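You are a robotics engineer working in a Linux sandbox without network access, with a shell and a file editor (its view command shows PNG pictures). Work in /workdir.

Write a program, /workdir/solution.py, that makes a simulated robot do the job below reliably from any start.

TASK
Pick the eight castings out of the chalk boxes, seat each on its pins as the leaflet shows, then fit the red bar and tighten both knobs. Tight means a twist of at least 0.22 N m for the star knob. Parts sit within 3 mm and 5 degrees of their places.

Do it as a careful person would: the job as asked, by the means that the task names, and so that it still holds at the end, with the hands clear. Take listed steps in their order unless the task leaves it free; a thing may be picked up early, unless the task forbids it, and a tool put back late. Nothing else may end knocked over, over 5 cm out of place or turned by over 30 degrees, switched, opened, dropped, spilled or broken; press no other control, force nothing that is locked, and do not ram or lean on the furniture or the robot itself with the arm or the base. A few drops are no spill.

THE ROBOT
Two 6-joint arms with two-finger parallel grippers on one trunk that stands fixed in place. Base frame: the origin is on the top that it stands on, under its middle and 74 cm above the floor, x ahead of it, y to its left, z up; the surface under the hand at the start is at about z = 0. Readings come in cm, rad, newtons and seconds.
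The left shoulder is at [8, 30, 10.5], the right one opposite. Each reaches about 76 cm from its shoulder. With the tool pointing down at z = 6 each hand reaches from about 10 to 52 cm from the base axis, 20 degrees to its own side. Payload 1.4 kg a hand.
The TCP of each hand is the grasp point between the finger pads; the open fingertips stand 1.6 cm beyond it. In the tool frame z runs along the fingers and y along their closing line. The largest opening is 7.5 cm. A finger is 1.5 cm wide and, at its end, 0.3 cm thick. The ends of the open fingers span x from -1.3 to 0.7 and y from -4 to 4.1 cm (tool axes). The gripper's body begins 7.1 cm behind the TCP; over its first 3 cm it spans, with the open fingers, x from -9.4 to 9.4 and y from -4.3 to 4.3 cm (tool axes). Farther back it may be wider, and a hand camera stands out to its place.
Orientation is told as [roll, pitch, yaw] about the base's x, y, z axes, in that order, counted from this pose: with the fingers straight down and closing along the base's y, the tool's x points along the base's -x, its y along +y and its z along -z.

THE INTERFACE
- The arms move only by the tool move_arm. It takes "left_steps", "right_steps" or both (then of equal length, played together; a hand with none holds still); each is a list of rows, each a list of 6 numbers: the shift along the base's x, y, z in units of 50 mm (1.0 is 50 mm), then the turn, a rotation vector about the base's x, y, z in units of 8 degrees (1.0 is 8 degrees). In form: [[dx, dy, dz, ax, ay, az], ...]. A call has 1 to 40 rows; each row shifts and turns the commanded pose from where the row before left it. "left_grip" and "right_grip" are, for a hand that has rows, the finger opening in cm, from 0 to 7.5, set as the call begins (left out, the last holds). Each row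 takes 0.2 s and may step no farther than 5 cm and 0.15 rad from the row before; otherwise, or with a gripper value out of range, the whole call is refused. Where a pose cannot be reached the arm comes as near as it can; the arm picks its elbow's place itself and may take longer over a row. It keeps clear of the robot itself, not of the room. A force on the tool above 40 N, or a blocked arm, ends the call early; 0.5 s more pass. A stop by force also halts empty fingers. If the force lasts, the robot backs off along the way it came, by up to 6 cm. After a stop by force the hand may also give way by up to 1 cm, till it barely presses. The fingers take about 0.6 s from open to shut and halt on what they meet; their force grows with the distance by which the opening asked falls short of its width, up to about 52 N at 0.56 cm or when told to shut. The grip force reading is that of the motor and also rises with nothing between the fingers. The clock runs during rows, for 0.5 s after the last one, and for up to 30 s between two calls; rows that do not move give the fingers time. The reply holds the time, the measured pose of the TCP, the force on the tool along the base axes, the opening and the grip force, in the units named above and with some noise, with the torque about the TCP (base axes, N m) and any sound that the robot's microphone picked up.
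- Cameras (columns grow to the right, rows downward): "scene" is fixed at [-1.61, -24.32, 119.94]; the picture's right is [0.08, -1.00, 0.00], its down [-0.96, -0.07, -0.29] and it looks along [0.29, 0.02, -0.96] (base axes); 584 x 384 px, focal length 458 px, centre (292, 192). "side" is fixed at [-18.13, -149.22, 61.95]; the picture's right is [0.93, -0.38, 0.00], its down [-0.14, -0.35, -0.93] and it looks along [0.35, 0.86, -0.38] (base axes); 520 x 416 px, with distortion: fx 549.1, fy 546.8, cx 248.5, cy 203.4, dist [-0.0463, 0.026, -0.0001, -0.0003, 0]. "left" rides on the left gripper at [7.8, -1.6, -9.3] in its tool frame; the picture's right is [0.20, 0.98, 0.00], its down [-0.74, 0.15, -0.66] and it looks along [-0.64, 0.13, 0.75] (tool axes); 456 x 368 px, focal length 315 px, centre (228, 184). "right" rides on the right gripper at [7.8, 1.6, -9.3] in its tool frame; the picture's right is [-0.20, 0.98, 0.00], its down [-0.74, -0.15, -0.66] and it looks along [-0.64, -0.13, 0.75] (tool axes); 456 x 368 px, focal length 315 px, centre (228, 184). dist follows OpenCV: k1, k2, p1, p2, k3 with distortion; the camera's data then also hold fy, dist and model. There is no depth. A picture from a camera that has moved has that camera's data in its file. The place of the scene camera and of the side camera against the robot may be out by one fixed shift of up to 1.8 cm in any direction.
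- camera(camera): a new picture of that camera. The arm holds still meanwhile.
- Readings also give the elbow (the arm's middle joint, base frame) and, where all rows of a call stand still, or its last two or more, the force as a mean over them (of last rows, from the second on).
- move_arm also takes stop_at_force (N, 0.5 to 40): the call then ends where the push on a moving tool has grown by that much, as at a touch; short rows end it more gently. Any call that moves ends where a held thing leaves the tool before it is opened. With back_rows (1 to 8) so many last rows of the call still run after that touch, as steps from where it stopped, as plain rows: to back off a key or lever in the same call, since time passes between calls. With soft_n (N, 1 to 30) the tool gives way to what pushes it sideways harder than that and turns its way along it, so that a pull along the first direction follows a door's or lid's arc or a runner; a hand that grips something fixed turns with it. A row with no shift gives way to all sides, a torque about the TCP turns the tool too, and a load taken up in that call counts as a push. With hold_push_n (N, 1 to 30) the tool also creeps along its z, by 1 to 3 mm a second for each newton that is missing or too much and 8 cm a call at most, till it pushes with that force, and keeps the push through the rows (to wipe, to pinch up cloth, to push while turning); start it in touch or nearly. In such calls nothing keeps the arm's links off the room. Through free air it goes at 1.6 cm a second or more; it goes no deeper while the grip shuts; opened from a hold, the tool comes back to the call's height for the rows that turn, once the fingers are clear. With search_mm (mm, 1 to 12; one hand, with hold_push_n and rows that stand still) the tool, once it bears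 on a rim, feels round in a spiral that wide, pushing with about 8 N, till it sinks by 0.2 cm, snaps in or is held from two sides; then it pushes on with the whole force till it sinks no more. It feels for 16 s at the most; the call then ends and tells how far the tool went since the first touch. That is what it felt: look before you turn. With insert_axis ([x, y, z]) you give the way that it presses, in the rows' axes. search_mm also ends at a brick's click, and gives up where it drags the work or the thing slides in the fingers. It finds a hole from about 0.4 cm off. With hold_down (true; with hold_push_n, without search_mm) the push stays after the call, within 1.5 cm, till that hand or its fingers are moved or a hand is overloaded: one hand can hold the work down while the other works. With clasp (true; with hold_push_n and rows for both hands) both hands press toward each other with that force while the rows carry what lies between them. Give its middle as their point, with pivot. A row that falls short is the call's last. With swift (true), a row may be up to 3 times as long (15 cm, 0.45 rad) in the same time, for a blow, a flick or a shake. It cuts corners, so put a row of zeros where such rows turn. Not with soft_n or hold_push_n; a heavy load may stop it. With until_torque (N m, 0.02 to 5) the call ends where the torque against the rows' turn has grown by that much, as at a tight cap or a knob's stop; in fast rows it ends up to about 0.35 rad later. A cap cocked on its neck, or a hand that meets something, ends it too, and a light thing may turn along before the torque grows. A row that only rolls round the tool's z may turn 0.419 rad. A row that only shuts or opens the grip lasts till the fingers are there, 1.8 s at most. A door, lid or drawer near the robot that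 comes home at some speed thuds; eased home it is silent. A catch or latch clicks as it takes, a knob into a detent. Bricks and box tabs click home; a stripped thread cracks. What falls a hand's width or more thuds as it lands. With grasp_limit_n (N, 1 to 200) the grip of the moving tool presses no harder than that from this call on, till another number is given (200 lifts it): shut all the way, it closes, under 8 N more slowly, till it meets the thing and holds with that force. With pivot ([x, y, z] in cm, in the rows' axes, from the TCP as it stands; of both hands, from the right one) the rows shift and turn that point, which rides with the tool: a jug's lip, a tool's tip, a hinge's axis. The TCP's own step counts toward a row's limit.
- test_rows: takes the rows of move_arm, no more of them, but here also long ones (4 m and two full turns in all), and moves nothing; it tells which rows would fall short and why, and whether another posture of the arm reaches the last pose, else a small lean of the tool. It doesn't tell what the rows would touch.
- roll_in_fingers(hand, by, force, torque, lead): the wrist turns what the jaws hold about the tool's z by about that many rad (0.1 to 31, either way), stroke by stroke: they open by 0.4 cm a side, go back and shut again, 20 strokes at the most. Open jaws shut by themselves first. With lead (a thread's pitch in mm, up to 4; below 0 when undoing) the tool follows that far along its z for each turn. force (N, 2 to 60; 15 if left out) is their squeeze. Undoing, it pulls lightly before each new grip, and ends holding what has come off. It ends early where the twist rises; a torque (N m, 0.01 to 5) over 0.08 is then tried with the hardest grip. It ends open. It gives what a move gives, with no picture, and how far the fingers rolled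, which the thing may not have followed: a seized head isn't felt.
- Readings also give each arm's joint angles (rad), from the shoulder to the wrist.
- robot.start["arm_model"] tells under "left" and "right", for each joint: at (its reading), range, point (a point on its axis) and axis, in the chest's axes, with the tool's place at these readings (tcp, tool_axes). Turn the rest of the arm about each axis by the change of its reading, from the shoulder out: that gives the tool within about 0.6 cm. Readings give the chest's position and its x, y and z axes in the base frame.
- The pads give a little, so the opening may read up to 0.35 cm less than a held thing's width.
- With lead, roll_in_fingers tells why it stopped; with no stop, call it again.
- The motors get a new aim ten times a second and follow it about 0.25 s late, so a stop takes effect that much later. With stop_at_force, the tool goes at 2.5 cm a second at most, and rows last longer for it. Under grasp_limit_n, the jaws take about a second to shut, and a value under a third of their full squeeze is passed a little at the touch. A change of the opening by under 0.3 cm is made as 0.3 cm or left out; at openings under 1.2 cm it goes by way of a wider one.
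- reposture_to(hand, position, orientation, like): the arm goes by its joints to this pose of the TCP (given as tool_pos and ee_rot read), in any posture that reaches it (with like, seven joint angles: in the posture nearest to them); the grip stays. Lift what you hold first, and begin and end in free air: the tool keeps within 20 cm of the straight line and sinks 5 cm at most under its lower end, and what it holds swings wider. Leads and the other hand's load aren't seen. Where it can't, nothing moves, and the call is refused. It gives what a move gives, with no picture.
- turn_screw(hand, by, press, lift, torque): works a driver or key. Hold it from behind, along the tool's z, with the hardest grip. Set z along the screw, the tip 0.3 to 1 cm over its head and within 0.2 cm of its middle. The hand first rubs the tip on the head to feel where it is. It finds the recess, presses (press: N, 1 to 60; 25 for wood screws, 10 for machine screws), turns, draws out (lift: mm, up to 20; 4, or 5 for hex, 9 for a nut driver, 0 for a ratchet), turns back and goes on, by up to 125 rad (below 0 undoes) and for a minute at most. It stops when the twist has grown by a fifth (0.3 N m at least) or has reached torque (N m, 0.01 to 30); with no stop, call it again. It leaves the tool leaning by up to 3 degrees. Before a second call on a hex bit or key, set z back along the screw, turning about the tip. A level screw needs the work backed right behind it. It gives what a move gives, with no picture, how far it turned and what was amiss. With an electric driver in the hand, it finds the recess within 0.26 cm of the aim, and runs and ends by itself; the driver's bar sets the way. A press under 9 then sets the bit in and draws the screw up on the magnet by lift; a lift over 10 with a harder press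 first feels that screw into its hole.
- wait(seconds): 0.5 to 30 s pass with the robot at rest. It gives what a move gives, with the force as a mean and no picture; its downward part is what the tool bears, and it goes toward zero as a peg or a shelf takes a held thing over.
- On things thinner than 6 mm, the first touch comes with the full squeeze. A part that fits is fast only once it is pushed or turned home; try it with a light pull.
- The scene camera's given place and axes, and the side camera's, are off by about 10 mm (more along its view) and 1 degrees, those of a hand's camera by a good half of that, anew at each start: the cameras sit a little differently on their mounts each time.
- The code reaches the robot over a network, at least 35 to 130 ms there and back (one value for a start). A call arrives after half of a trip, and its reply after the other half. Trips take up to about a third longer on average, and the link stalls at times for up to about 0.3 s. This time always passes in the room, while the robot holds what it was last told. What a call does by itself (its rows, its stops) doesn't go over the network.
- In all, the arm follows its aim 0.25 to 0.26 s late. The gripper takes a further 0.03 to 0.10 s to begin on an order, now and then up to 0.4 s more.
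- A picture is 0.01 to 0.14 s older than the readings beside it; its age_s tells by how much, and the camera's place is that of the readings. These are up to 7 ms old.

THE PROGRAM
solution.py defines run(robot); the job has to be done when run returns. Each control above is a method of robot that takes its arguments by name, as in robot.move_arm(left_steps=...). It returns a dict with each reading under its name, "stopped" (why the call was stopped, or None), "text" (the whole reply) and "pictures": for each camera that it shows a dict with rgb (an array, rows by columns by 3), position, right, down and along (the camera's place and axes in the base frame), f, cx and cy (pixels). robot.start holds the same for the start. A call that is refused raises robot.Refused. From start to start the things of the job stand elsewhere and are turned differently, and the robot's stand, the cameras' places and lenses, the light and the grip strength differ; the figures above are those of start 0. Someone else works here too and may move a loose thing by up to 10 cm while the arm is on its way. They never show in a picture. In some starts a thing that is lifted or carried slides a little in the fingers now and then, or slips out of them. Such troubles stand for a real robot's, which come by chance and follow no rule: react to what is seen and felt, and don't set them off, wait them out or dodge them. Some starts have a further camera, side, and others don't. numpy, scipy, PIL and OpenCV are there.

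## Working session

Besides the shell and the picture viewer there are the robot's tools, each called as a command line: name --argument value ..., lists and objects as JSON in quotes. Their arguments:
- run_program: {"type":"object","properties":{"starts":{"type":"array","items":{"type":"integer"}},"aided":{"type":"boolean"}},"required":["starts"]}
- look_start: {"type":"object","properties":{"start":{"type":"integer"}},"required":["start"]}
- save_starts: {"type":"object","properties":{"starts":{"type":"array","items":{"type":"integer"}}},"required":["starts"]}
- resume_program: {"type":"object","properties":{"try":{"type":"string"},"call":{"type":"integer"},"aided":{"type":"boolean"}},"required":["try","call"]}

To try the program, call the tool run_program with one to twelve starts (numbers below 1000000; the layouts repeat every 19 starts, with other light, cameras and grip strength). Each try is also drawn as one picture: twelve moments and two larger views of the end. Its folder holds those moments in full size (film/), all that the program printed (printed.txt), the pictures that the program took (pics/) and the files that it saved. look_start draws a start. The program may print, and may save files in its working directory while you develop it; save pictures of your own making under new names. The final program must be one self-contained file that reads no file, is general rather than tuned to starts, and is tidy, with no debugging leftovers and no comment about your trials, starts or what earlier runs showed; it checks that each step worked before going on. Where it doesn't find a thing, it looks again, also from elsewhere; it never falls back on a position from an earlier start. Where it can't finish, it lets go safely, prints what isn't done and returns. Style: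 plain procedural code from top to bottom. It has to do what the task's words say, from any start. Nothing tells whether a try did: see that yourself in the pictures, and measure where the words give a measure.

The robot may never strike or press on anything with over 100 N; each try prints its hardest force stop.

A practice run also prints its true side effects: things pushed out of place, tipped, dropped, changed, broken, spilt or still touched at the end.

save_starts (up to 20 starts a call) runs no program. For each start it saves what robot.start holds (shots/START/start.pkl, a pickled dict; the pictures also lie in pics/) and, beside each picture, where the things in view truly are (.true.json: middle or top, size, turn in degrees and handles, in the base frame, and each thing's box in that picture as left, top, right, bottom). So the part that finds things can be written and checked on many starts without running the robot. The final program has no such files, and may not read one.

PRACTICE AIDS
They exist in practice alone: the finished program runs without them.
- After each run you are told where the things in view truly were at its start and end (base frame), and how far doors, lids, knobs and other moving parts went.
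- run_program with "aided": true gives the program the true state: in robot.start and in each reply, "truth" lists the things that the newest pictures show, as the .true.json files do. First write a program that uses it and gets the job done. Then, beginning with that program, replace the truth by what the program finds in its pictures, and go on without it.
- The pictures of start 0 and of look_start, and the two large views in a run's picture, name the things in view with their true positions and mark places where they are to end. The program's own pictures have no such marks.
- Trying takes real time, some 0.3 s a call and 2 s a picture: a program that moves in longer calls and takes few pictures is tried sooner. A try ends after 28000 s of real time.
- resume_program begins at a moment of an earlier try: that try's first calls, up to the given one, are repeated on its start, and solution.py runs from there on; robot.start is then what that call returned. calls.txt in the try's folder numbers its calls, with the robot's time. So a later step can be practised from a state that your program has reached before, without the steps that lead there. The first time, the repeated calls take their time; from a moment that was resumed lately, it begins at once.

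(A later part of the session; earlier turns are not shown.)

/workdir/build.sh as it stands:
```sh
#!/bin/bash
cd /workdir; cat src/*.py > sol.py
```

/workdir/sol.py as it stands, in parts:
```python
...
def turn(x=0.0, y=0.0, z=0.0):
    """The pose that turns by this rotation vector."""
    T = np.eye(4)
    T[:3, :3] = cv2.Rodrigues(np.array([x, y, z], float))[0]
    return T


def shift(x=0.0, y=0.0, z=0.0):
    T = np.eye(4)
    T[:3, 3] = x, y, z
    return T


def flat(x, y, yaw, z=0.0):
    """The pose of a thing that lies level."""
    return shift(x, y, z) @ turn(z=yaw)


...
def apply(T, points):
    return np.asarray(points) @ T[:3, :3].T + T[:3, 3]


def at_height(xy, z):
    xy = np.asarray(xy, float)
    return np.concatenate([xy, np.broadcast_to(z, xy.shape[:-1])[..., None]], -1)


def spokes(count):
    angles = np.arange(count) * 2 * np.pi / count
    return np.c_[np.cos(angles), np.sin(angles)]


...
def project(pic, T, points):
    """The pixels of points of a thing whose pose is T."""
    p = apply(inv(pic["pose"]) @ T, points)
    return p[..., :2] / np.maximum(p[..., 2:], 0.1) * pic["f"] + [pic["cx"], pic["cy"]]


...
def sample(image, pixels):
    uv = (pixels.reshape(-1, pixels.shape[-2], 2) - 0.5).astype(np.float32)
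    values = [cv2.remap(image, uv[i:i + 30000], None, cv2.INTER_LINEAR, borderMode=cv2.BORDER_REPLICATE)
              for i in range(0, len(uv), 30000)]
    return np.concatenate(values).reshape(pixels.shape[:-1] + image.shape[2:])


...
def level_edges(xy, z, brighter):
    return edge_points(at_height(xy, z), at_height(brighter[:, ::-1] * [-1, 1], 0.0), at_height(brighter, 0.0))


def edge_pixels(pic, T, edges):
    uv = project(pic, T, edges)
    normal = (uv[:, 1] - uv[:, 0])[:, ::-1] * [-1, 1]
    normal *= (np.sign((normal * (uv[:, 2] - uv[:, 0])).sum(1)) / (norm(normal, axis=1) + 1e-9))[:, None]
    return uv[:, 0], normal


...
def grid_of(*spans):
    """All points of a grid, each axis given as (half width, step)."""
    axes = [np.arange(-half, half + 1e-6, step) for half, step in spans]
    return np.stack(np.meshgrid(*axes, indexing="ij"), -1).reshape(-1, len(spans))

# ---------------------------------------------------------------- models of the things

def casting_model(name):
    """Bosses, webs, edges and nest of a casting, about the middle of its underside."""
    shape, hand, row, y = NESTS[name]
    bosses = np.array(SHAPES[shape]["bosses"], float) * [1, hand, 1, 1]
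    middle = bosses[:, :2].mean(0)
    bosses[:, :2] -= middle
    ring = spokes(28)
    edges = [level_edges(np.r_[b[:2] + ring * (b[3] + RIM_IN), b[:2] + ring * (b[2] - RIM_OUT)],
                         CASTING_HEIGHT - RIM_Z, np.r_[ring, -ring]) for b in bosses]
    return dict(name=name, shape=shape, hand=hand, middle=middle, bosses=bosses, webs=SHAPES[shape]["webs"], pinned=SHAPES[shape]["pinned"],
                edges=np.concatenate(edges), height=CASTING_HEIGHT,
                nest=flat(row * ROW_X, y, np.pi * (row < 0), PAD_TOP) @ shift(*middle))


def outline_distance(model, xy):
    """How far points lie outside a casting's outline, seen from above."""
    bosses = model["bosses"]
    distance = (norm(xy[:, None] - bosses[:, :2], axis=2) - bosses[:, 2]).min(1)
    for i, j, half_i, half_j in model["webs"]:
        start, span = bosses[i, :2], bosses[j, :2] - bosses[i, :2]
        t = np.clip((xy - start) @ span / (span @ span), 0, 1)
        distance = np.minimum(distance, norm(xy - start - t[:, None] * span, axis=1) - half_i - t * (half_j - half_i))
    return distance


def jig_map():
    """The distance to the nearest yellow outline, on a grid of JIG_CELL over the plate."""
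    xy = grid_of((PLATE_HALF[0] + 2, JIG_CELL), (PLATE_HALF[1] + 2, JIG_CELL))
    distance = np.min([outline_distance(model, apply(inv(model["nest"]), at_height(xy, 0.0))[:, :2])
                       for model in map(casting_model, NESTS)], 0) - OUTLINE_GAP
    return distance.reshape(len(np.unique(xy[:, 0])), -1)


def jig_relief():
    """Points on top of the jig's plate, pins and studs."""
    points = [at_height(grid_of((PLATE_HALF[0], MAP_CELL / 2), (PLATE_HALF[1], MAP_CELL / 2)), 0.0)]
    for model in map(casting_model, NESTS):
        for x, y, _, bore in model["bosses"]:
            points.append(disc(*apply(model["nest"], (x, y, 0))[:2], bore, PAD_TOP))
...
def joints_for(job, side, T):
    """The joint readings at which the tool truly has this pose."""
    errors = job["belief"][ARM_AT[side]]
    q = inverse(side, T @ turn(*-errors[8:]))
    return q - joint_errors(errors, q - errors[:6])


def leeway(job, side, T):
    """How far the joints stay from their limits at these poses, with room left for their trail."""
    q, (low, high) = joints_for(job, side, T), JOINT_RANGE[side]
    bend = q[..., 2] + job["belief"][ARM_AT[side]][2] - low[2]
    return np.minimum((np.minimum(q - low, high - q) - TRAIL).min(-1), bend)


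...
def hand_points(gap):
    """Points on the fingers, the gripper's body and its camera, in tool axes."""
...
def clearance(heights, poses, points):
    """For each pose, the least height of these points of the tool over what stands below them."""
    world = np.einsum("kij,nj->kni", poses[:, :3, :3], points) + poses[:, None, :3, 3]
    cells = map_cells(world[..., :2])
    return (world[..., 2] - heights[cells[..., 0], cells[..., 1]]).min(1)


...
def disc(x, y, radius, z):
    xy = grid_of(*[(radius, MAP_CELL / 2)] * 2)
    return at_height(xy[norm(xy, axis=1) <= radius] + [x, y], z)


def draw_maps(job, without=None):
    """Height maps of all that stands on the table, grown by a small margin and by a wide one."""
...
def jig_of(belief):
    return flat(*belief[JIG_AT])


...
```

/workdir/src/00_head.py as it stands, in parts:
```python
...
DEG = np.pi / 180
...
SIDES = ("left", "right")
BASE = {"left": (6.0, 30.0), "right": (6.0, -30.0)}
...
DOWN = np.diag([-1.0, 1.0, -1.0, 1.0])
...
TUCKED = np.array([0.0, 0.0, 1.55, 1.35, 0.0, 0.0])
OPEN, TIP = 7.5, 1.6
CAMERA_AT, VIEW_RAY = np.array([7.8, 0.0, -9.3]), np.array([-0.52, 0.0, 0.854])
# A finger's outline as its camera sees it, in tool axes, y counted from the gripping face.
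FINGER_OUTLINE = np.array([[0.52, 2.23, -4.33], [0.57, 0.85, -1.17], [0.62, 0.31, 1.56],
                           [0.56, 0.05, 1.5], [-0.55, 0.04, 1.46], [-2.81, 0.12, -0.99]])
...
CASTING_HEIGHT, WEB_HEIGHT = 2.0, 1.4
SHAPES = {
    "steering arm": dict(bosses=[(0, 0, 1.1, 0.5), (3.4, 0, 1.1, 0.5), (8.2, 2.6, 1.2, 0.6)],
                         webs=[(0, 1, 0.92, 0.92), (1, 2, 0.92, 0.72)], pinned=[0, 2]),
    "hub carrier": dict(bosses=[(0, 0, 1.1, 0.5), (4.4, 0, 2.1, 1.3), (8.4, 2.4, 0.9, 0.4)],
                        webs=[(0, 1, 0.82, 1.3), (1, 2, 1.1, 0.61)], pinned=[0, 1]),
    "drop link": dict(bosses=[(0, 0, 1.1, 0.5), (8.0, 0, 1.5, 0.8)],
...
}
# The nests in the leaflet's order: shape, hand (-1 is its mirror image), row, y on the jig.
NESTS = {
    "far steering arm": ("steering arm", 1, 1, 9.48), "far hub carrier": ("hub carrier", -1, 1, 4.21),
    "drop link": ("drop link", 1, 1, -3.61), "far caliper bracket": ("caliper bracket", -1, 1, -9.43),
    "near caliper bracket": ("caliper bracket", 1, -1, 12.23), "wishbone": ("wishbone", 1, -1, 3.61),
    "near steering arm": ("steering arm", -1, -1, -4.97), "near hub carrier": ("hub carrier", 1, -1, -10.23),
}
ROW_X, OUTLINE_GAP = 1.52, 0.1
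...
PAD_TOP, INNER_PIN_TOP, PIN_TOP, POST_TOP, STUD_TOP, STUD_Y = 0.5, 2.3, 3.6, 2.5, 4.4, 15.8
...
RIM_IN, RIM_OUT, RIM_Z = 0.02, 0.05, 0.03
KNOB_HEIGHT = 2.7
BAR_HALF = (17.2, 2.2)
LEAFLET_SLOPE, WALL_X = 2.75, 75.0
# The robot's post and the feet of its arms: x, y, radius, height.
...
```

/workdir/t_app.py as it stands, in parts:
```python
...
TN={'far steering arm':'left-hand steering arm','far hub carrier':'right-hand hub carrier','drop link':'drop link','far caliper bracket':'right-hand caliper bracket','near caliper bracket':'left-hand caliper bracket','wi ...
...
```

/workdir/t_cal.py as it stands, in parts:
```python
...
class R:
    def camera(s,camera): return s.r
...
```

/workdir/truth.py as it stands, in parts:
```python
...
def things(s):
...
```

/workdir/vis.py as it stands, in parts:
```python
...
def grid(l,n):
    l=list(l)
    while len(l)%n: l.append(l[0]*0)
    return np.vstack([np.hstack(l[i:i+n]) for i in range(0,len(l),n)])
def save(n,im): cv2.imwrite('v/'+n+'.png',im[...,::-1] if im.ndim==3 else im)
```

View /workdir/v/a.png

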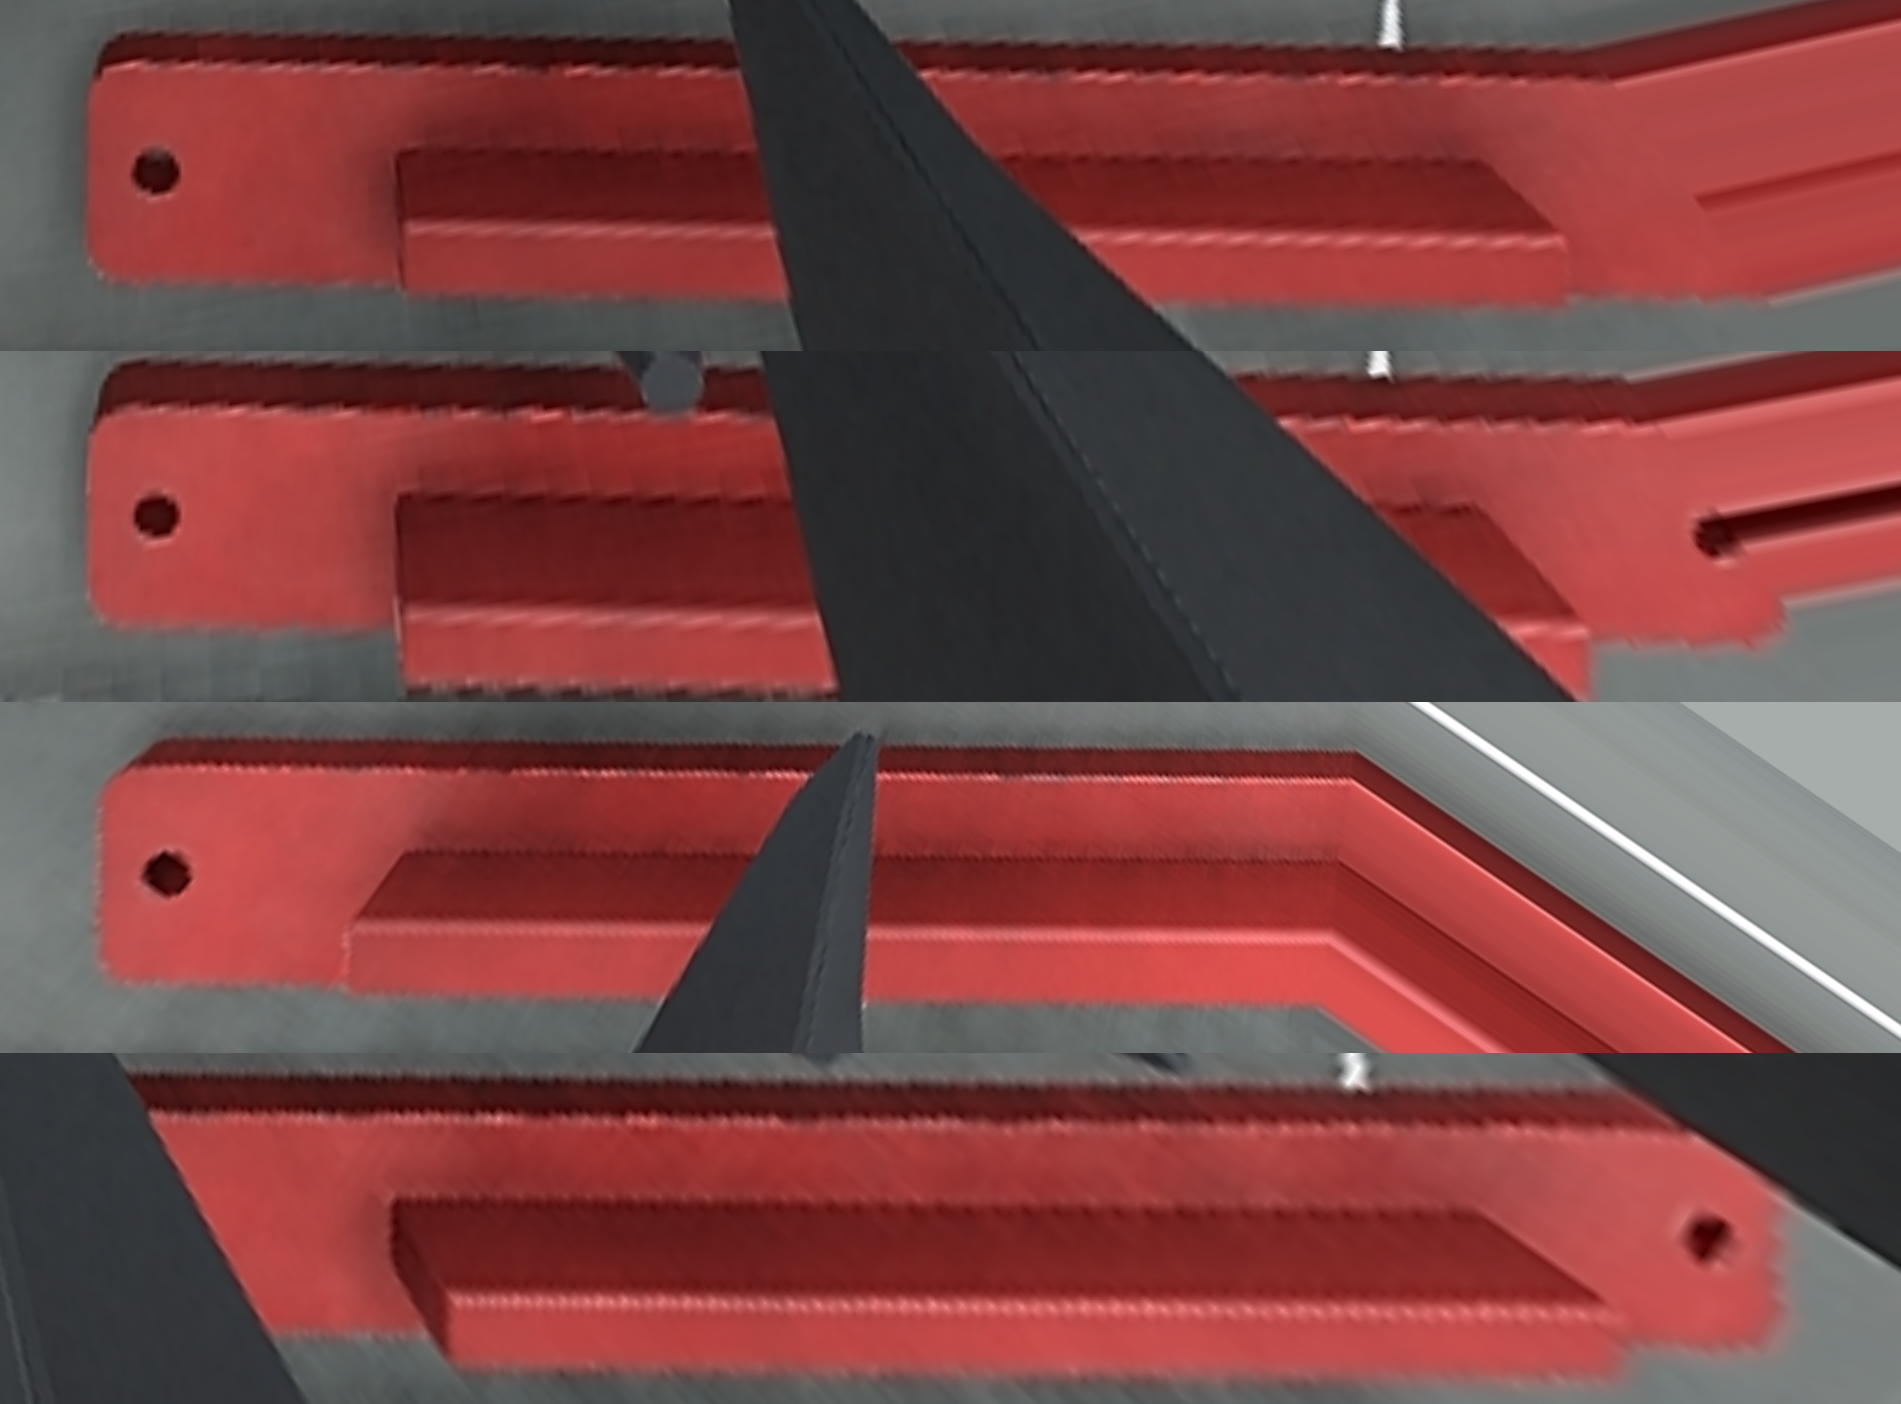

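```bash
cd /workdir
python - <<'E'
p='/workdir/src/00_head.py'; s=open(p).read()
s=s.replace('''KNOB_HEIGHT = 2.7
BAR_HALF = (17.2, 2.2)
''','''BAR_HALF, BAR_THICK, RIB_HALF, RIB_TOP = (17.2, 2.2), 0.6, (11.0, 0.6), 2.4
KNOB_HEIGHT, STAR_FOOT, STAR_CORE, LOBE_OUT, LOBE_RADIUS = 2.7, 1.7, 1.3, 1.36, 0.54
''')
open(p,'w').write(s)
p='/workdir/src/30_models.py'; s=open(p).read()
i=s.index('def outline_distance')
s='''
# ---------------------------------------------------------------- models of the things

def casting_shape(name):
    """Bosses, webs and nest of a casting, about the middle of its underside."""
    shape, hand, row, y = NESTS[name]
    bosses = np.array(SHAPES[shape]["bosses"], float) * [1, hand, 1, 1]
    middle = bosses[:, :2].mean(0)
    bosses[:, :2] -= middle
    return dict(SHAPES[shape], name=name, bosses=bosses,
                nest=flat(row * ROW_X, y, np.pi * (row < 0), PAD_TOP) @ shift(*middle))


def casting_model(name):
    model = casting_shape(name)
    bosses, ring = model["bosses"], spokes(28)
    edges = [level_edges(np.r_[b[:2] + ring * (b[3] + RIM_IN), b[:2] + ring * (b[2] - RIM_OUT)],
                         CASTING_HEIGHT - RIM_Z, np.r_[ring, -ring]) for b in bosses]
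    xy = grid_of((7.0, 0.1), (5.0, 0.1))
    xy = xy[outline_distance(model, xy) < 0]
    on_boss = (norm(xy[:, None] - bosses[:, :2], axis=2) < bosses[:, 2]).any(1)
    relief = at_height(xy, np.where(on_boss, CASTING_HEIGHT, WEB_HEIGHT))
    return dict(model, kind="casting", channel="shade", edges=np.concatenate(edges), relief=relief,
                marks=at_height(bosses[model["pinned"], :2], 0.0), entry=PIN_TOP - PAD_TOP, turns=1,
                **grip_table(casting_grips(relief), 0.35, LEANS))


def rounded_box(half, radius, step):
    """Points round a rectangle with rounded corners, and their outward normals."""
    points, normals = [], []
    for k, normal in enumerate(spokes(4)):
        along, length = normal[::-1] * [-1, 1], half[1 - k % 2] - radius
        for t in np.linspace(-length, length, int(2 * length / step[k % 2]) + 2):
            points.append(normal * half[k % 2] + t * along)
            normals.append(normal)
    return np.array(points), np.array(normals)


def bar_model():
    xy = grid_of((BAR_HALF[0], 0.1), (BAR_HALF[1], 0.1))
    relief = at_height(xy, np.where((abs(xy) <= RIB_HALF).all(1), RIB_TOP, BAR_THICK))
    prisms = [(*rounded_box(BAR_HALF, 0.6, (0.15, 0.4)), 0.0, BAR_THICK),
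              (*rounded_box(RIB_HALF, 0.1, (0.3, 0.4)), BAR_THICK, RIB_TOP)]
    grips = [(0.0, 0.0, yaw, 2 * RIB_HALF[1], 0.0) for yaw in (0, np.pi)]
    return dict(kind="bar", channel="red", polarity=-1, prisms=prisms, relief=relief, turns=2,
                nest=flat(0, 0, np.pi / 2, POST_TOP), entry=STUD_TOP - POST_TOP,
                marks=np.array([(-STUD_Y, 0, 0), (STUD_Y, 0, 0)]), **grip_table(grips, BAR_THICK + 0.4, LEANS))


def knob_model(way):
    ring = spokes(24)
    prisms = [(LOBE_OUT * lobe + LOBE_RADIUS * ring, ring, STAR_FOOT + 0.05, KNOB_HEIGHT - 0.05) for lobe in spokes(6)]
    prisms.append((STAR_CORE * ring, ring, STAR_FOOT + 0.05, KNOB_HEIGHT - 0.05))
    width = 2 * (LOBE_OUT * np.sin(60 * DEG) + LOBE_RADIUS)
    grips = [(0.0, 0.0, k * 60 * DEG, width, 0.0) for k in range(6)]
    return dict(kind="knob", channel="shade", polarity=1, prisms=prisms, turns=24,
                relief=disc(0, 0, LOBE_OUT + LOBE_RADIUS, KNOB_HEIGHT), marks=np.zeros((1, 3)),
                nest=flat(0, way * STUD_Y, 0, POST_TOP + BAR_THICK), entry=STUD_TOP - POST_TOP - BAR_THICK,
                **grip_table(grips, 1.0, LEANS))


def casting_grips(relief):
    """Places where flat jaws hold a casting without its turning or sliding: x, y, yaw, width, cost."""
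    angles, offsets = np.arange(36) * 5 * DEG, np.arange(-20, 21) * 0.25
    pad = np.where(relief[:, 2] > WEB_HEIGHT, 1.3, 0.9)
    low, high = np.zeros((2, len(angles) + 2, len(offsets)))
    for i in range(-1, len(angles) + 1):
        u, v = (relief[:, :2] @ turn(z=i * 5 * DEG)[:2, :2]).T
        between = abs(u - offsets[:, None]) < pad
        low[i + 1], high[i + 1] = np.where(between, v, 9).min(1), np.where(between, v, -9).max(1)
    width, middle, grips = high - low + 0.05, (high + low) / 2, []
    centre = np.average(relief[:, :2], 0, relief[:, 2])
    for i, angle in enumerate(angles, 1):
        options = []
        for j in range(2, len(offsets) - 2):
            if 1.2 < width[i, j] < 5.3:
                xy = turn(z=angle)[:2, :2] @ [offsets[j], middle[i, j]]
                wedge = abs(width[i, j - 2:j + 3] - width[i, j]).max() + 2 * np.ptp(middle[i, j - 1:j + 2])
                roll = max(0, width[i, j] - width[i - 1:i + 2, j].min()) / (5 * DEG * width[i, j])
                options.append((2 * wedge + 3 * roll + 0.35 * norm(xy - centre), *xy, width[i, j]))
        for cost, x, y, across in sorted(options)[:1]:
            grips += [(x, y, angle + half, across, cost) for half in (0, np.pi) if cost < 3.5]
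    return grips


def grip_table(grips, floor, leans):
    """Each grip at each lean, as the tool's pose on the thing, with the fingertips at height floor."""
    table = []
    for x, y, yaw, width, cost in grips:
        for lean in leans:
            pose = flat(x, y, yaw) @ turn(y=-lean) @ DOWN @ shift(0.25 * np.sin(3 * lean), 0, -0.85)
            lowest = apply(pose, [(-0.55, 0, TIP), (0.6, 0, TIP)])[:, 2].min()
            table.append((shift(z=floor - lowest) @ pose, width, lean, cost + (abs(lean - 6 * DEG) / 0.35) ** 2))
    return dict(zip(("grips", "widths", "leans", "costs"), map(np.array, zip(*table))))


def edges_of(model, pic, T):
    """A casting's bright rims; of the bar or a knob, the outline that it shows to this camera."""
    if "edges" in model:
        return model["edges"]
    eye, edges = (inv(T) @ pic["pose"])[:2, 3], []
    cover = np.zeros(pic["shade"].shape, np.float32)
    for xy, normals, foot, top in model["prisms"]:
        edges.append(level_edges(xy, np.where(((eye - xy) * normals).sum(1) > 0, foot, top), normals))
        corners = np.clip(project(pic, T, np.r_[at_height(xy, foot), at_height(xy, top)]) - 0.5, -2000, 2000)
        cv2.fillConvexPoly(cover, cv2.convexHull((corners * 8).astype(np.int32)), 1.0, shift=3)
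    edges = np.concatenate(edges)
    uv, normal = edge_pixels(pic, T, edges)
    edges = edges[sample(cover, (uv + 2.5 * normal)[None])[0] < 0.3]
    edges[:, 2] = edges[:, 0] + model["polarity"] * (edges[:, 2] - edges[:, 0])
    return edges


'''+s[i:]
s=s.replace("map(casting_model, NESTS)","map(casting_shape, NESTS)")
open(p,'w').write(s)
p='/workdir/src/00_head.py'; s=open(p).read()
s=s.replace('''OPEN, TIP = 7.5, 1.6
''','''OPEN, TIP = 7.5, 1.6
# The hand may lean about its closing line, fingers outward, to reach farther.
LEANS = np.array([-8, 0, 8, 16, 24, 32, 38, 44]) * DEG
''')
open(p,'w').write(s)
E
cat > src/70_plan.py <<'E'

# ---------------------------------------------------------------- planning

def backed(poses, rise):
    """Tool poses drawn back along the fingers till they are this much higher."""
    result = np.array(poses)
    result[..., :3, 3] += poses[..., :3, 2] * rise / poses[..., 2:3, 2]
    return result


def reach_costs(job, side, poses, above):
    room = np.minimum(leeway(job, side, poses), leeway(job, side, above))
    stretch = norm(poses[..., :2, 3] - BASE[side], axis=-1)
    return np.where(room > 0, 6 * np.maximum(0.15 - room, 0) + (stretch / 50) ** 2, np.inf)


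def room_costs(job, model, poses, spare):
    """Rules out the grips whose fingers, opened by spare, or whose body would touch something else."""
    costs, gaps = np.zeros(len(poses)), np.ceil(4 * (model["widths"] + spare)) / 4
    for gap in np.unique(gaps):
        points, which = hand_points(gap), gaps == gap
        fingers = clearance(job["close map"], poses[which], points[points[:, 2] > -4.5])
        body = clearance(job["wide map"], poses[which], points[points[:, 2] <= -4.5])
        costs[which] = np.where((fingers > 0.1) & (body > 0.5), np.maximum(2 - body, 0), np.inf)
    return costs


def table_costs(job, side, model, place):
    """For each grip, the cost of taking the thing from this place on the table or leaving it there."""
    poses = place @ model["grips"]
    return reach_costs(job, side, poses, backed(poses, 4.0)) + room_costs(job, model, poses, 2.0)


def nest_costs(job, side, model):
    """For each grip, the least cost of fitting the thing, and by how much it is then turned in its nest."""
    turns = np.arange(model["turns"]) * 2 * np.pi / model["turns"]
    costs = []
    for angle in turns:
        poses = jig_of(job["belief"]) @ model["nest"] @ turn(z=angle) @ model["grips"]
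        cost = reach_costs(job, side, poses, shift(z=model["entry"] + 1.5) @ poses) + room_costs(job, model, poses, 0.9)
        if model["kind"] == "knob":
            cost += np.where(model["leans"] == 0, abs(joints_for(job, side, poses)[:, 5]), np.inf)
        costs.append(2 * cost + model["costs"])
    return np.min(costs, 0), turns[np.argmin(costs, 0)]


def free_spots(job, model):
    """Places on the table where the thing could lie with room all round it."""
    spots = np.array([flat(x + 28, y, yaw + np.pi) for x, y, yaw in grid_of((18, 3), (54, 3), (np.pi * 11 / 12, np.pi / 6))])
    outline = cv2.convexHull(model["relief"][:, :2].astype(np.float32))[::2, 0]
    points = at_height(np.r_[outline + 1.0 * outline / norm(outline, axis=1, keepdims=True),
                             model["relief"][::97, :2]], 0.0)
    return spots[clearance(job["wide map"], spots, points) > -0.1]


def plan_move(job, name, direct=True):
    """The hand, grip and goal for a thing: its nest, or else a spot from which a new grip gets it there."""
    model, place = job["models"][name], job["places"][name]
    draw_maps(job, name)
    take = {side: table_costs(job, side, model, place) for side in SIDES}
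    fit = {side: nest_costs(job, side, model) for side in SIDES}
    totals = np.array([take[side] + fit[side][0] for side in SIDES])
    least = min(fit[side][0].min() for side in SIDES)
    index, grip = np.unravel_index(totals.argmin(), totals.shape)
    straight = dict(side=SIDES[index], grip=grip, spot=None, turn=fit[SIDES[index]][1][grip])
    if direct and totals.min() < least + 4.0:
        return straight
    spots = free_spots(job, model)

    def rough(side, costs):
        """For each spot, the least cost among the cheapest grips, by reach alone."""
        best = np.argsort(costs)[:40]
        poses = spots[:, None] @ model["grips"][best]
        return (reach_costs(job, side, poses, backed(poses, 4.0)) + costs[best]).min(1)

    take = {side: take[side] + model["costs"] for side in SIDES}
    costs = sum(np.minimum(*(rough(side, leg[side]) for side in SIDES))
                for leg in (take, {side: fit[side][0] for side in SIDES}))
    way = 0.02 * norm(spots[:, :2, 3] - place[:2, 3], axis=1)
    best = (np.inf, None)
    for k in np.argsort(costs + way)[:120:3]:
        there = {side: table_costs(job, side, model, spots[k]) for side in SIDES}
        first = np.array([take[side] + there[side] for side in SIDES])
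        total = first.min() + way[k] + min((there[side] + fit[side][0]).min() for side in SIDES)
        if total < best[0]:
            index, grip = np.unravel_index(first.argmin(), first.shape)
            best = (total, dict(side=SIDES[index], grip=grip, spot=spots[k], turn=0.0))
    return straight if direct and totals.min() < best[0] else best[1]
E
./build.sh; cat > t_plan.py <<'E'
from sol import *
import pickle,time,truth,sys
from t_app import TN
from vis import save,grid
np.set_printoptions(precision=2,suppress=True,linewidth=170)
t=time.time()
M={n:casting_model(n) for n in NESTS}; M['bar']=bar_model(); M['left knob']=knob_model(1); M['right knob']=knob_model(-1); print(time.time()-t)
ims=[]
for n in list(NESTS)[:6]:
    m=M[n]; im=np.full((300,400,3),255,np.uint8); P=lambda xy:(int(200+xy[0]*28),int(150-xy[1]*28))
    for p in m['relief']: cv2.circle(im,P(p),2,(190,190,190) if p[2]<1.9 else (140,140,140),-1)
    G=casting_grips(m['relief'])[::2]
    for x,y,a,w,c in sorted(G,key=lambda g:-g[4]):
        d=np.array([-np.sin(a),np.cos(a)])*w/2; cv2.line(im,P([x,y]+d),P([x,y]-d),(int(c/3.5*255),int(200-c/3.5*200),0),1 if c>1 else 2)
    ims.append(im); print(n,[(round(g[2]/DEG),round(float(g[4]),1)) for g in G])
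save('a',grid(ims,3))
JY={0:(32,-25),1:(31,-26),2:(31,-25),3:(32,9),4:(32,-5),5:(27,20),6:(27,-9),7:(32,5),8:(32,-14),9:(32,25),10:(32.3,-25),11:(27,14),12:(32,25),13:(32,19),14:(32,-25),15:(32,-5),16:(27,21),17:(27,29),18:(32,-16)}
def setup(s):
    T=truth.things(s); job=dict(models=M,belief=np.zeros(29),places={},leaflet=None); job['jig seen']=True; job['jig relief']=jig_relief()
    job['belief'][:4]=*JY[s],0,1
    job['leaflet']=np.array([[JY[s][0]+24,JY[s][1]-21],[JY[s][0]+24,JY[s][1]+21]],float)
    for n in NESTS:
        x=[t for t in T if t['name']==TN[n]]
        if not x: continue
        b=M[n]['bosses']; mid=((b[:,:2]+b[:,2:3]).max(0)+(b[:,:2]-b[:,2:3]).min(0))/2
        job['places'][n]=flat(*x[0]['centre'][:2],(x[0]['yaw']+90)*DEG)@shift(*-mid)
    x=[t for t in T if 'bar' in t['name']][0]; job['places']['bar']=flat(*x['centre'][:2],x['yaw']*DEG)
    for n,x in zip(('right knob','left knob'),sorted([t for t in T if 'knob' in t['name']],key=lambda t:t['centre'][1])): job['places'][n]=flat(*x['centre'][:2],x['yaw']*DEG)
    return job
for s in range(19):
    job=setup(s); out=[]; t=time.time()
    for n in M:
        if n not in job['places']: out.append('?'); continue
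        o=''
        for k in range(3):
            p=plan_move(job,n)
            if p is None: o+='FAIL(%s %s)'%(n,job['places'][n][:2,3]); break
            g=p['grip']; o+=p['side'][0].upper()+'%d/%.1f'%(M[n]['leans'][g]/DEG,M[n]['costs'][g]-(abs(M[n]['leans'][g]-6*DEG)/.35)**2)
            if p['spot'] is None: break
            job['places'][n]=p['spot']; o+='>'
        out.append(o); job['places'][n]=jig_of(job['belief'])@M[n]['nest']
    print(s,round(time.time()-t),' '.join(out))
E
python t_plan.py
```

```text
0.46208763122558594
far steering arm [(0, 0.9), (5, 1.2), (10, 1.1), (15, 0.8), (20, 0.7), (25, 0.3), (30, 0.4), (35, 0.4), (40, 1.3), (45, 1.6), (50, 2.4), (55, 2.3), (60, 2.1), (65, 2.1), (70, 2.1), (75, 2.7), (80, 3.4), (85, 3.5), (135, 2.7), (140, 2.9), (145, 2.7), (150, 2.3), (155, 2.0), (160, 2.2), (165, 1.9), (170, 2.0), (175, 1.7)]
far hub carrier [(0, 0.1), (5, 0.9), (10, 0.6), (15, 0.3), (20, 0.4), (25, 0.3), (30, 2.0), (35, 2.5), (40, 3.3), (65, 2.6), (70, 2.8), (75, 1.9), (80, 2.9), (110, 3.2), (115, 2.3), (120, 1.1), (125, 0.5), (130, 0.6), (135, 0.3), (140, 0.3), (145, 0.2), (150, 0.2), (155, 0.2), (160, 0.2), (165, 0.4), (170, 0.6), (175, 0.8)]
drop link [(0, 0.0), (5, 1.0), (10, 1.1), (15, 1.2), (20, 1.2), (25, 1.2), (30, 1.4), (35, 1.5), (40, 1.7), (45, 1.5), (50, 2.0), (55, 2.7), (125, 2.7), (130, 2.0), (135, 1.5), (140, 1.7), (145, 1.5), (150, 1.4), (155, 1.2), (160, 1.2), (165, 1.0), (170, 0.9), (175, 1.3)]
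far caliper bracket [(0, 0.3), (5, 0.8), (10, 1.0), (15, 0.8), (20, 1.0), (25, 1.4), (30, 1.4), (35, 3.1), (45, 3.1), (50, 3.1), (55, 2.9), (70, 3.2), (75, 2.4), (80, 2.9), (85, 2.6), (90, 2.0), (95, 3.0), (120, 3.2), (125, 2.9), (130, 2.3), (135, 2.0), (140, 2.0), (145, 2.0), (150, 1.8), (155, 1.5), (160, 1.4), (165, 1.4), (170, 1.3), (175, 1.1)]
near caliper bracket [(0, 0.3), (5, 1.1), (10, 1.3), (15, 1.4), (20, 1.4), (25, 1.5), (30, 1.8), (35, 2.0), (40, 2.0), (45, 2.0), (50, 2.3), (55, 2.9), (60, 3.2), (85, 3.0), (90, 2.0), (95, 2.6), (100, 2.9), (105, 2.4), (110, 3.2), (125, 2.9), (130, 3.1), (135, 3.1), (145, 3.1), (150, 1.4), (155, 1.4), (160, 1.0), (165, 0.8), (170, 1.0), (175, 0.8)]
wishbone [(0, 0.4), (5, 0.7), (10, 0.9), (15, 1.5), (20, 2.8), (25, 1.4), (30, 1.9), (35, 2.0), (40, 1.8), (45, 1.6), (50, 1.9), (55, 2.0), (60, 2.1), (65, 2.7), (70, 3.2), (95, 3.4), (110, 3.2), (115, 2.7), (120, 2.3), (125, 2.2), (130, 2.1), (135, 1.8), (140, 1.7), (145, 1.7), (150, 1.9), (155, 1.4), (160, 2.8), (165, 1.4), (170, 0.9), (175, 0.7)]
0 10 R16/0.7 R8/0.3 L8/0.0>R8/0.0 R8/0.3 R0/0.3 R8/0.4 R8/0.4 R38/0.3 R0/0.0 L16/0.0>R0/0.0 FAIL(right knob [ 63.4 -58.9])
1 11 R8/0.3 R0/0.1 L8/0.0>R8/0.0 R8/0.3 R16/0.3 R38/0.4>R0/0.4 R8/2.1 R8/0.3 R8/0.0 L8/0.0>R0/0.0 R32/0.0>R0/0.0
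2 6 R0/0.3 R16/0.1 L8/0.0>R8/0.0 R8/0.3 R8/0.3 R8/1.7 R8/0.9 R8/0.1 R8/0.0 FAIL(left knob [60.9  2.9]) R24/0.0>R0/0.0
3 5 R24/1.3>L8/0.4 L8/0.2 L8/1.4 R8/0.3 L0/2.0 R16/0.4 L8/2.0 R8/0.1 L8/0.0 L0/0.0 R8/0.0>R0/0.0
4 5 R16/0.3 L0/0.3 L8/0.0>R8/0.0 R0/2.0 L0/0.3 R8/0.4 L8/0.3 R0/0.5 R24/0.0 L0/0.0 R24/0.0>R0/0.0
5 5 L0/0.4 L8/0.1 L8/0.0 L8/0.3 L0/1.1 R24/1.6>L-8/0.4 L0/0.9 R8/0.1 L8/0.0 FAIL(left knob [12.5 40.2]) R0/0.0
6 1 R8/1.6 L0/0.3 R8/1.1 R8/0.3 L8/0.3 R8/1.4 L8/1.1 R8/0.1 R16/0.0 L0/0.0 R0/0.0
7 7 R8/0.3>L8/0.3 L8/0.1 L8/0.0 R8/1.8 L8/0.3 R-8/0.4>R8/0.4 L8/0.3 R8/0.3 L24/0.0 L0/0.0 R0/0.0
8 7 R8/0.3 L24/0.2 L8/0.0>R8/0.0 R8/1.4 L16/0.8 R38/0.7>R8/0.4 L24/0.4 R8/0.1 R-8/0.0 L0/0.0 R0/0.0
9 5 L24/0.9 L8/0.1 L32/0.0 L8/0.3 L8/2.0 L8/1.6 L8/0.9 R-8/0.6>L8/0.1 L8/0.0 FAIL(left knob [60.9 50.9]) L0/0.0
10 8 R24/0.3>R0/0.3 R8/0.3 R0/2.0 R8/0.3 R8/0.3 R8/1.7 L8/0.3>R8/0.3 R8/0.1 R8/0.0 R16/0.0>R0/0.0 R0/0.0
11 5 R8/0.3>L8/0.3 L8/0.1 L8/1.5 R8/0.3 L0/2.0 L24/1.8 L8/0.3 R8/0.2 L8/0.0 L0/0.0 R24/0.0>R0/0.0
12 11 R8/0.3>L8/0.3 L8/0.2 L8/0.0 L8/0.3 L8/2.0 R24/0.4>L0/0.4 L8/0.3 R0/0.2>L8/0.1 L8/0.0 L32/0.0>L0/0.0 L0/0.0
13 4 R8/0.3>L8/0.3 L8/0.3 L8/1.5 R24/0.3 L16/0.3 L-8/2.0 L8/0.9 R8/0.1 L8/0.0 L0/0.0 R0/0.0
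14 4 R0/2.1 R8/1.9 L8/0.0>R8/0.0 R8/2.0 R0/1.4 R0/0.9 R0/0.4 R8/0.1 R8/0.0 R0/0.0 R0/0.0
15 3 R16/0.3 L8/0.1 L24/0.0 R8/2.0 L8/0.3 R8/0.4 L8/0.9 R24/1.9 R16/0.0 L0/0.0 FAIL(right knob [ 62.5 -33.8])
16 7 R8/0.3>L8/0.3 L8/0.1 L8/0.0 L8/2.0 L8/2.0 R8/0.7>L-8/0.9 L8/0.3 L16/0.2 L8/0.0 L0/0.0 R0/0.0
17 12 L24/0.9 L8/0.3 L8/0.0 L8/0.3 L16/2.0>L8/0.3 L0/0.4>L0/3.2 L24/0.9>L-8/0.3 L8/0.1 L8/0.0 L0/0.0 R32/0.0>L0/0.0
18 8 R8/0.3 R8/0.2 L8/0.0>R8/0.0 R8/0.3 L8/1.4 R8/0.4 L8/0.3>R8/0.3 R8/0.2 R16/0.0 L0/0.0 R24/0.0>R0/0.0
```

View /workdir/v/a.png

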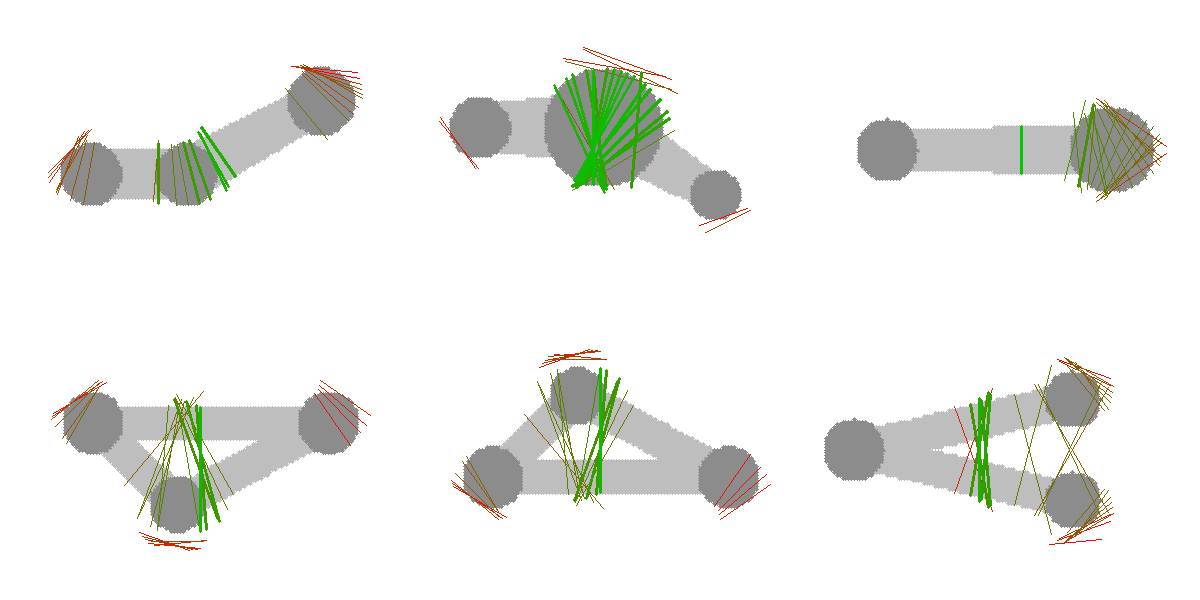

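```bash
cd /workdir && python - <<'E'
p='/workdir/src/00_head.py'; s=open(p).read()
s=s.replace('''# The nests in the leaflet's order''','''# Where the jaws take each shape: x, y, the directions of the jaws' faces in degrees, width, cost.
# Grips that cost ROUGH_GRIP or more serve only to move a casting to a handier place.
ROUGH_GRIP = 2.0
GRIPS = {
    "steering arm": [(5.4, 1.1, [28], 1.7, 0.2), (3.37, 0.12, [14], 2.3, 0.6), (8.3, 2.65, [8, 48], 2.4, 2.0),
                     (8.4, 2.7, [-5, 62], 2.5, 3.0), (-0.2, 0, [-15, 15], 2.3, 2.5), (-0.3, 0, [-30, 30], 2.4, 3.5)],
    "hub carrier": [(4.4, 0, [5, 15, 25], 4.2, 0.0), (4.4, 0, [-5, 35], 4.2, 0.4), (4.4, 0, [-15, 45], 4.2, 1.0),
                    (4.4, 0, [-25, 55], 4.3, 2.5)],
    "drop link": [(4.2, 0, [0], 1.65, 0.0), (8.0, 0, [-25, -12, 12, 25], 3.0, 2.0), (8.2, 0, [-40, 40], 3.1, 3.0)],
    "caliper bracket": [(3.0, 1.65, [0], 4.5, 0.0), (3.0, 1.6, [-10, 10], 4.6, 2.0), (8.6, 0, [-28, -14], 2.4, 3.0),
                        (-0.3, -0.1, [22, 37], 2.5, 3.5)],
    "wishbone": [(4.8, 0, [0], 3.9, 0.0), (7.8, 0, [0], 5.6, 2.0), (-0.2, 0, [-15, 15], 2.3, 3.0),
                 (-0.3, 0, [-30, 30], 2.4, 4.0)],
}
# The nests in the leaflet's order''')
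open(p,'w').write(s)
p='/workdir/src/30_models.py'; s=open(p).read()
i,j=s.index('def casting_grips'),s.index('def grip_table')
s=s[:i]+s[j:]
s=s.replace('''    return dict(SHAPES[shape], name=name, bosses=bosses,
''','''    grips = [(x - middle[0], hand * y - middle[1], hand * angle * DEG + half, width, cost)
             for x, y, angles, width, cost in GRIPS[shape] for angle in angles for half in (0, np.pi)]
    return dict(SHAPES[shape], name=name, bosses=bosses, grips=grips,
''')
s=s.replace('''    return dict(model, kind="casting", channel="shade", edges=np.concatenate(edges), relief=relief,
                marks=at_height(bosses[model["pinned"], :2], 0.0), entry=PIN_TOP - PAD_TOP, turns=1,
                **grip_table(casting_grips(relief), 0.35, LEANS))''','''    return dict(model, kind="casting", channel="shade", edges=np.concatenate(edges), relief=relief,
                marks=at_height(bosses[model["pinned"], :2], 0.0), entry=PIN_TOP - PAD_TOP, turns=1,
                **grip_table(model["grips"], 0.35))''')
s=s.replace("BAR_THICK + 0.4, LEANS)","BAR_THICK + 0.4)").replace("grip_table(grips, 1.0, LEANS)","grip_table(grips, 1.0)").replace("def grip_table(grips, floor, leans)","def grip_table(grips, floor)").replace("for lean in leans:\n            pose = flat","for lean in LEANS:\n            pose = flat")
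s=s.replace("grips = [(0.0, 0.0, k * 60 * DEG, width, 0.0) for k in range(6)]","grips = [(0.0, 0.0, k * 15 * DEG, *((3.8, ROUGH_GRIP) if k % 4 else (width, 0.0))) for k in range(24)]")
s=s.replace('''width, lean, cost + (abs(lean - 6 * DEG) / 0.35) ** 2))
    return dict(zip(("grips", "widths", "leans", "costs"),''','''width, lean, cost >= ROUGH_GRIP,
                          cost + ((lean - 6 * DEG) / 0.35) ** 2))
    return dict(zip(("grips", "widths", "leans", "rough", "costs"),''')
open(p,'w').write(s)
p='/workdir/src/70_plan.py'; s=open(p).read()
s=s.replace('''costs.append(2 * cost + model["costs"])''','''costs.append(np.where(model["rough"], np.inf, 2 * cost + model["costs"]))''')
open(p,'w').write(s)
p='/workdir/t_plan.py'; s=open(p).read()
i,j=s.index('ims=[]'),s.index('JY=')
s=s[:i]+s[j:]
s=s.replace("for s in range(19):\n    job=setup","for s in range(19 if __name__=='__main__' else 0):\n    job=setup")
open(p,'w').write(s)
E
./build.sh; python t_plan.py; cat > a3.py <<'E'
from t_plan import *
for s,n in((0,'right knob'),(2,'left knob'),(5,'left knob'),(9,'left knob'),(15,'right knob')):
    job=setup(s); job['places']={n:job['places'][n]}; draw_maps(job,n); m=M[n]
    for side in SIDES:
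        P=job['places'][n]@m['grips']; a=reach_costs(job,side,P,backed(P,4.)); b=room_costs(job,m,P,2.)
        print(s,side,np.isfinite(a).sum(),np.isfinite(b).sum(),np.isfinite(a+b).sum(),np.degrees(m['leans'][np.isfinite(a+b)]), leeway(job,side,P).max())
E
python a3.py
```

```text
0.08716082572937012
0 10 R16/0.6 R0/0.4 L8/0.0>R8/0.0 R8/0.0 R0/0.0 R8/0.0 R8/0.2 R38/0.4 R0/0.0 L16/0.0>R0/0.0 R44/2.0>R0/0.0
1 11 R8/0.2 R0/0.0 L8/0.0>R8/0.0 R8/0.0 R16/0.0 R16/3.0>R8/0.0 L8/0.2>R0/0.2 R-8/0.4 R8/0.0 L8/0.0>R0/0.0 R32/0.0>R0/0.0
2 9 R0/0.2 R16/0.0 L8/0.0>R8/0.0 R8/0.0 R8/0.0 R8/0.0>R8/0.0 R0/0.6 R8/0.0 R8/0.0 L44/2.0>R0/0.0 R24/0.0>R0/0.0
3 9 R32/0.2>L24/0.2 L8/0.0 L8/0.0>L8/0.0 R8/0.0 L8/0.0>L8/0.0 R16/0.0 L8/0.2>L8/0.2 R8/0.0 L8/0.0 L0/0.0 R8/0.0>R0/0.0
4 6 R16/0.2 R8/0.0 L8/0.0>R8/0.0 R8/0.0>R8/0.0 L0/0.0 R8/0.0 L16/0.6 R0/1.0 R24/0.0 L0/0.0 R24/0.0>R0/0.0
5 7 L0/0.2 L8/0.0 L8/0.0 L8/0.0 L8/0.0>L-8/0.0 FAIL(wishbone [58.21 -7.69]) L8/0.2>L8/0.2 R8/0.0 L8/0.0 FAIL(left knob [12.5 40.2]) R0/0.0
6 4 R8/0.2>R8/0.2 L0/1.0 L24/0.0>R8/0.0 R8/0.0 L8/0.0 R-8/0.0 L8/0.6 R8/0.0 R16/0.0 L0/0.0 R0/0.0
7 5 R8/0.2>L8/0.2 L8/0.0 L8/0.0 R8/3.0>R8/0.0 L8/0.0 R-8/0.0>R8/0.0 L8/0.2 R16/0.0 L24/0.0 L0/0.0 R0/0.0
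8 7 R8/0.2 L24/0.0 L8/0.0>R8/0.0 R8/0.0>R8/0.0 L24/0.0 R38/0.0>R8/0.0 L8/0.2>R8/0.2 R8/0.0 R-8/0.0 L0/0.0 R0/0.0
9 8 L24/0.6 L8/0.0 L24/0.0 L8/0.0 L8/0.0>L8/0.0 L16/0.0>L8/0.0 L0/0.6 R-8/1.0>L8/0.0 L8/0.0 FAIL(left knob [60.9 50.9]) L0/0.0
10 10 R24/0.2>R8/0.2 R0/0.0 R8/0.0>R8/0.0 R8/0.0 R8/0.0 R8/0.0>R8/0.0 L8/0.2>R8/0.2 R8/0.0 R8/0.0 R16/0.0>R0/0.0 R0/0.0
11 10 R8/0.2>L8/0.2 L8/0.0 L8/0.0>L8/0.0 R8/0.0 L8/0.0>L-8/0.0 R8/0.0>L8/0.0 L8/0.2 R8/0.0 L8/0.0 L0/0.0 R24/0.0>R0/0.0
12 9 R8/0.2>L8/0.2 L8/0.0 L8/0.0 L8/0.0 L8/0.0>L8/0.0 R24/0.0>L8/0.0 L8/0.2 R0/0.4>L8/0.0 L8/0.0 L32/0.0>L0/0.0 L0/0.0
13 5 R8/0.2>L8/0.2 L0/1.0 L8/0.0>L8/0.0 R16/0.0 L16/0.0 R8/0.0>L8/0.0 L0/0.6 R8/0.0 L8/0.0 L0/0.0 R0/0.0
14 7 R16/0.2>R8/0.2 R8/2.5>R8/0.0 L8/0.0>R8/0.0 R8/3.5>R8/0.0 L24/0.0 R-8/0.0 R0/0.2 R8/0.0 R8/0.0 R0/0.0 R0/0.0
15 9 R16/0.2 L8/0.0 L24/0.0 R-8/0.0>R8/0.0 L8/0.0 R8/0.0 L8/0.2>L8/0.2 R24/0.0>R8/0.0 R16/0.0 L0/0.0 R44/2.0>R0/0.0
16 7 R8/0.2>L8/0.2 L8/0.0 L8/0.0 R24/0.0>L8/0.0 L8/0.0>L-8/0.0 FAIL(wishbone [ 20.88 -28.15]) L0/0.2 L16/0.0 L8/0.0 L0/0.0 R0/0.0
17 8 L32/0.6 L0/1.0 L8/0.0 L8/0.0 L16/3.5>L8/0.0 FAIL(wishbone [37.71  4.09]) L24/0.6>L0/0.6 L8/0.0 L8/0.0 L0/0.0 R32/0.0>L0/0.0
18 7 R8/0.2 R8/0.4 L8/0.0>R8/0.0 R8/0.0 L-8/0.0 R8/0.0 L8/0.2>R8/0.2 R8/0.0 R16/0.0 L0/0.0 R24/0.0>R0/0.0
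0.08913660049438477
0 left 0 95 0 [] -0.381645607789756
0 right 3 95 2 [44. 44.] 0.18113708635487266
2 left 10 11 2 [44. 44.] 0.49538146973051334
2 right 4 11 0 [] 0.20550188278442413
5 left 92 12 0 [] 0.46207089850872984
5 right 0 12 0 [] -0.381645607789756
9 left 17 5 0 [] 0.698928505348467
9 right 0 5 0 [] -0.381645607789756
15 left 0 16 0 [] -0.381645607789756
15 right 22 16 2 [44. 44.] 0.8436692756516432
```

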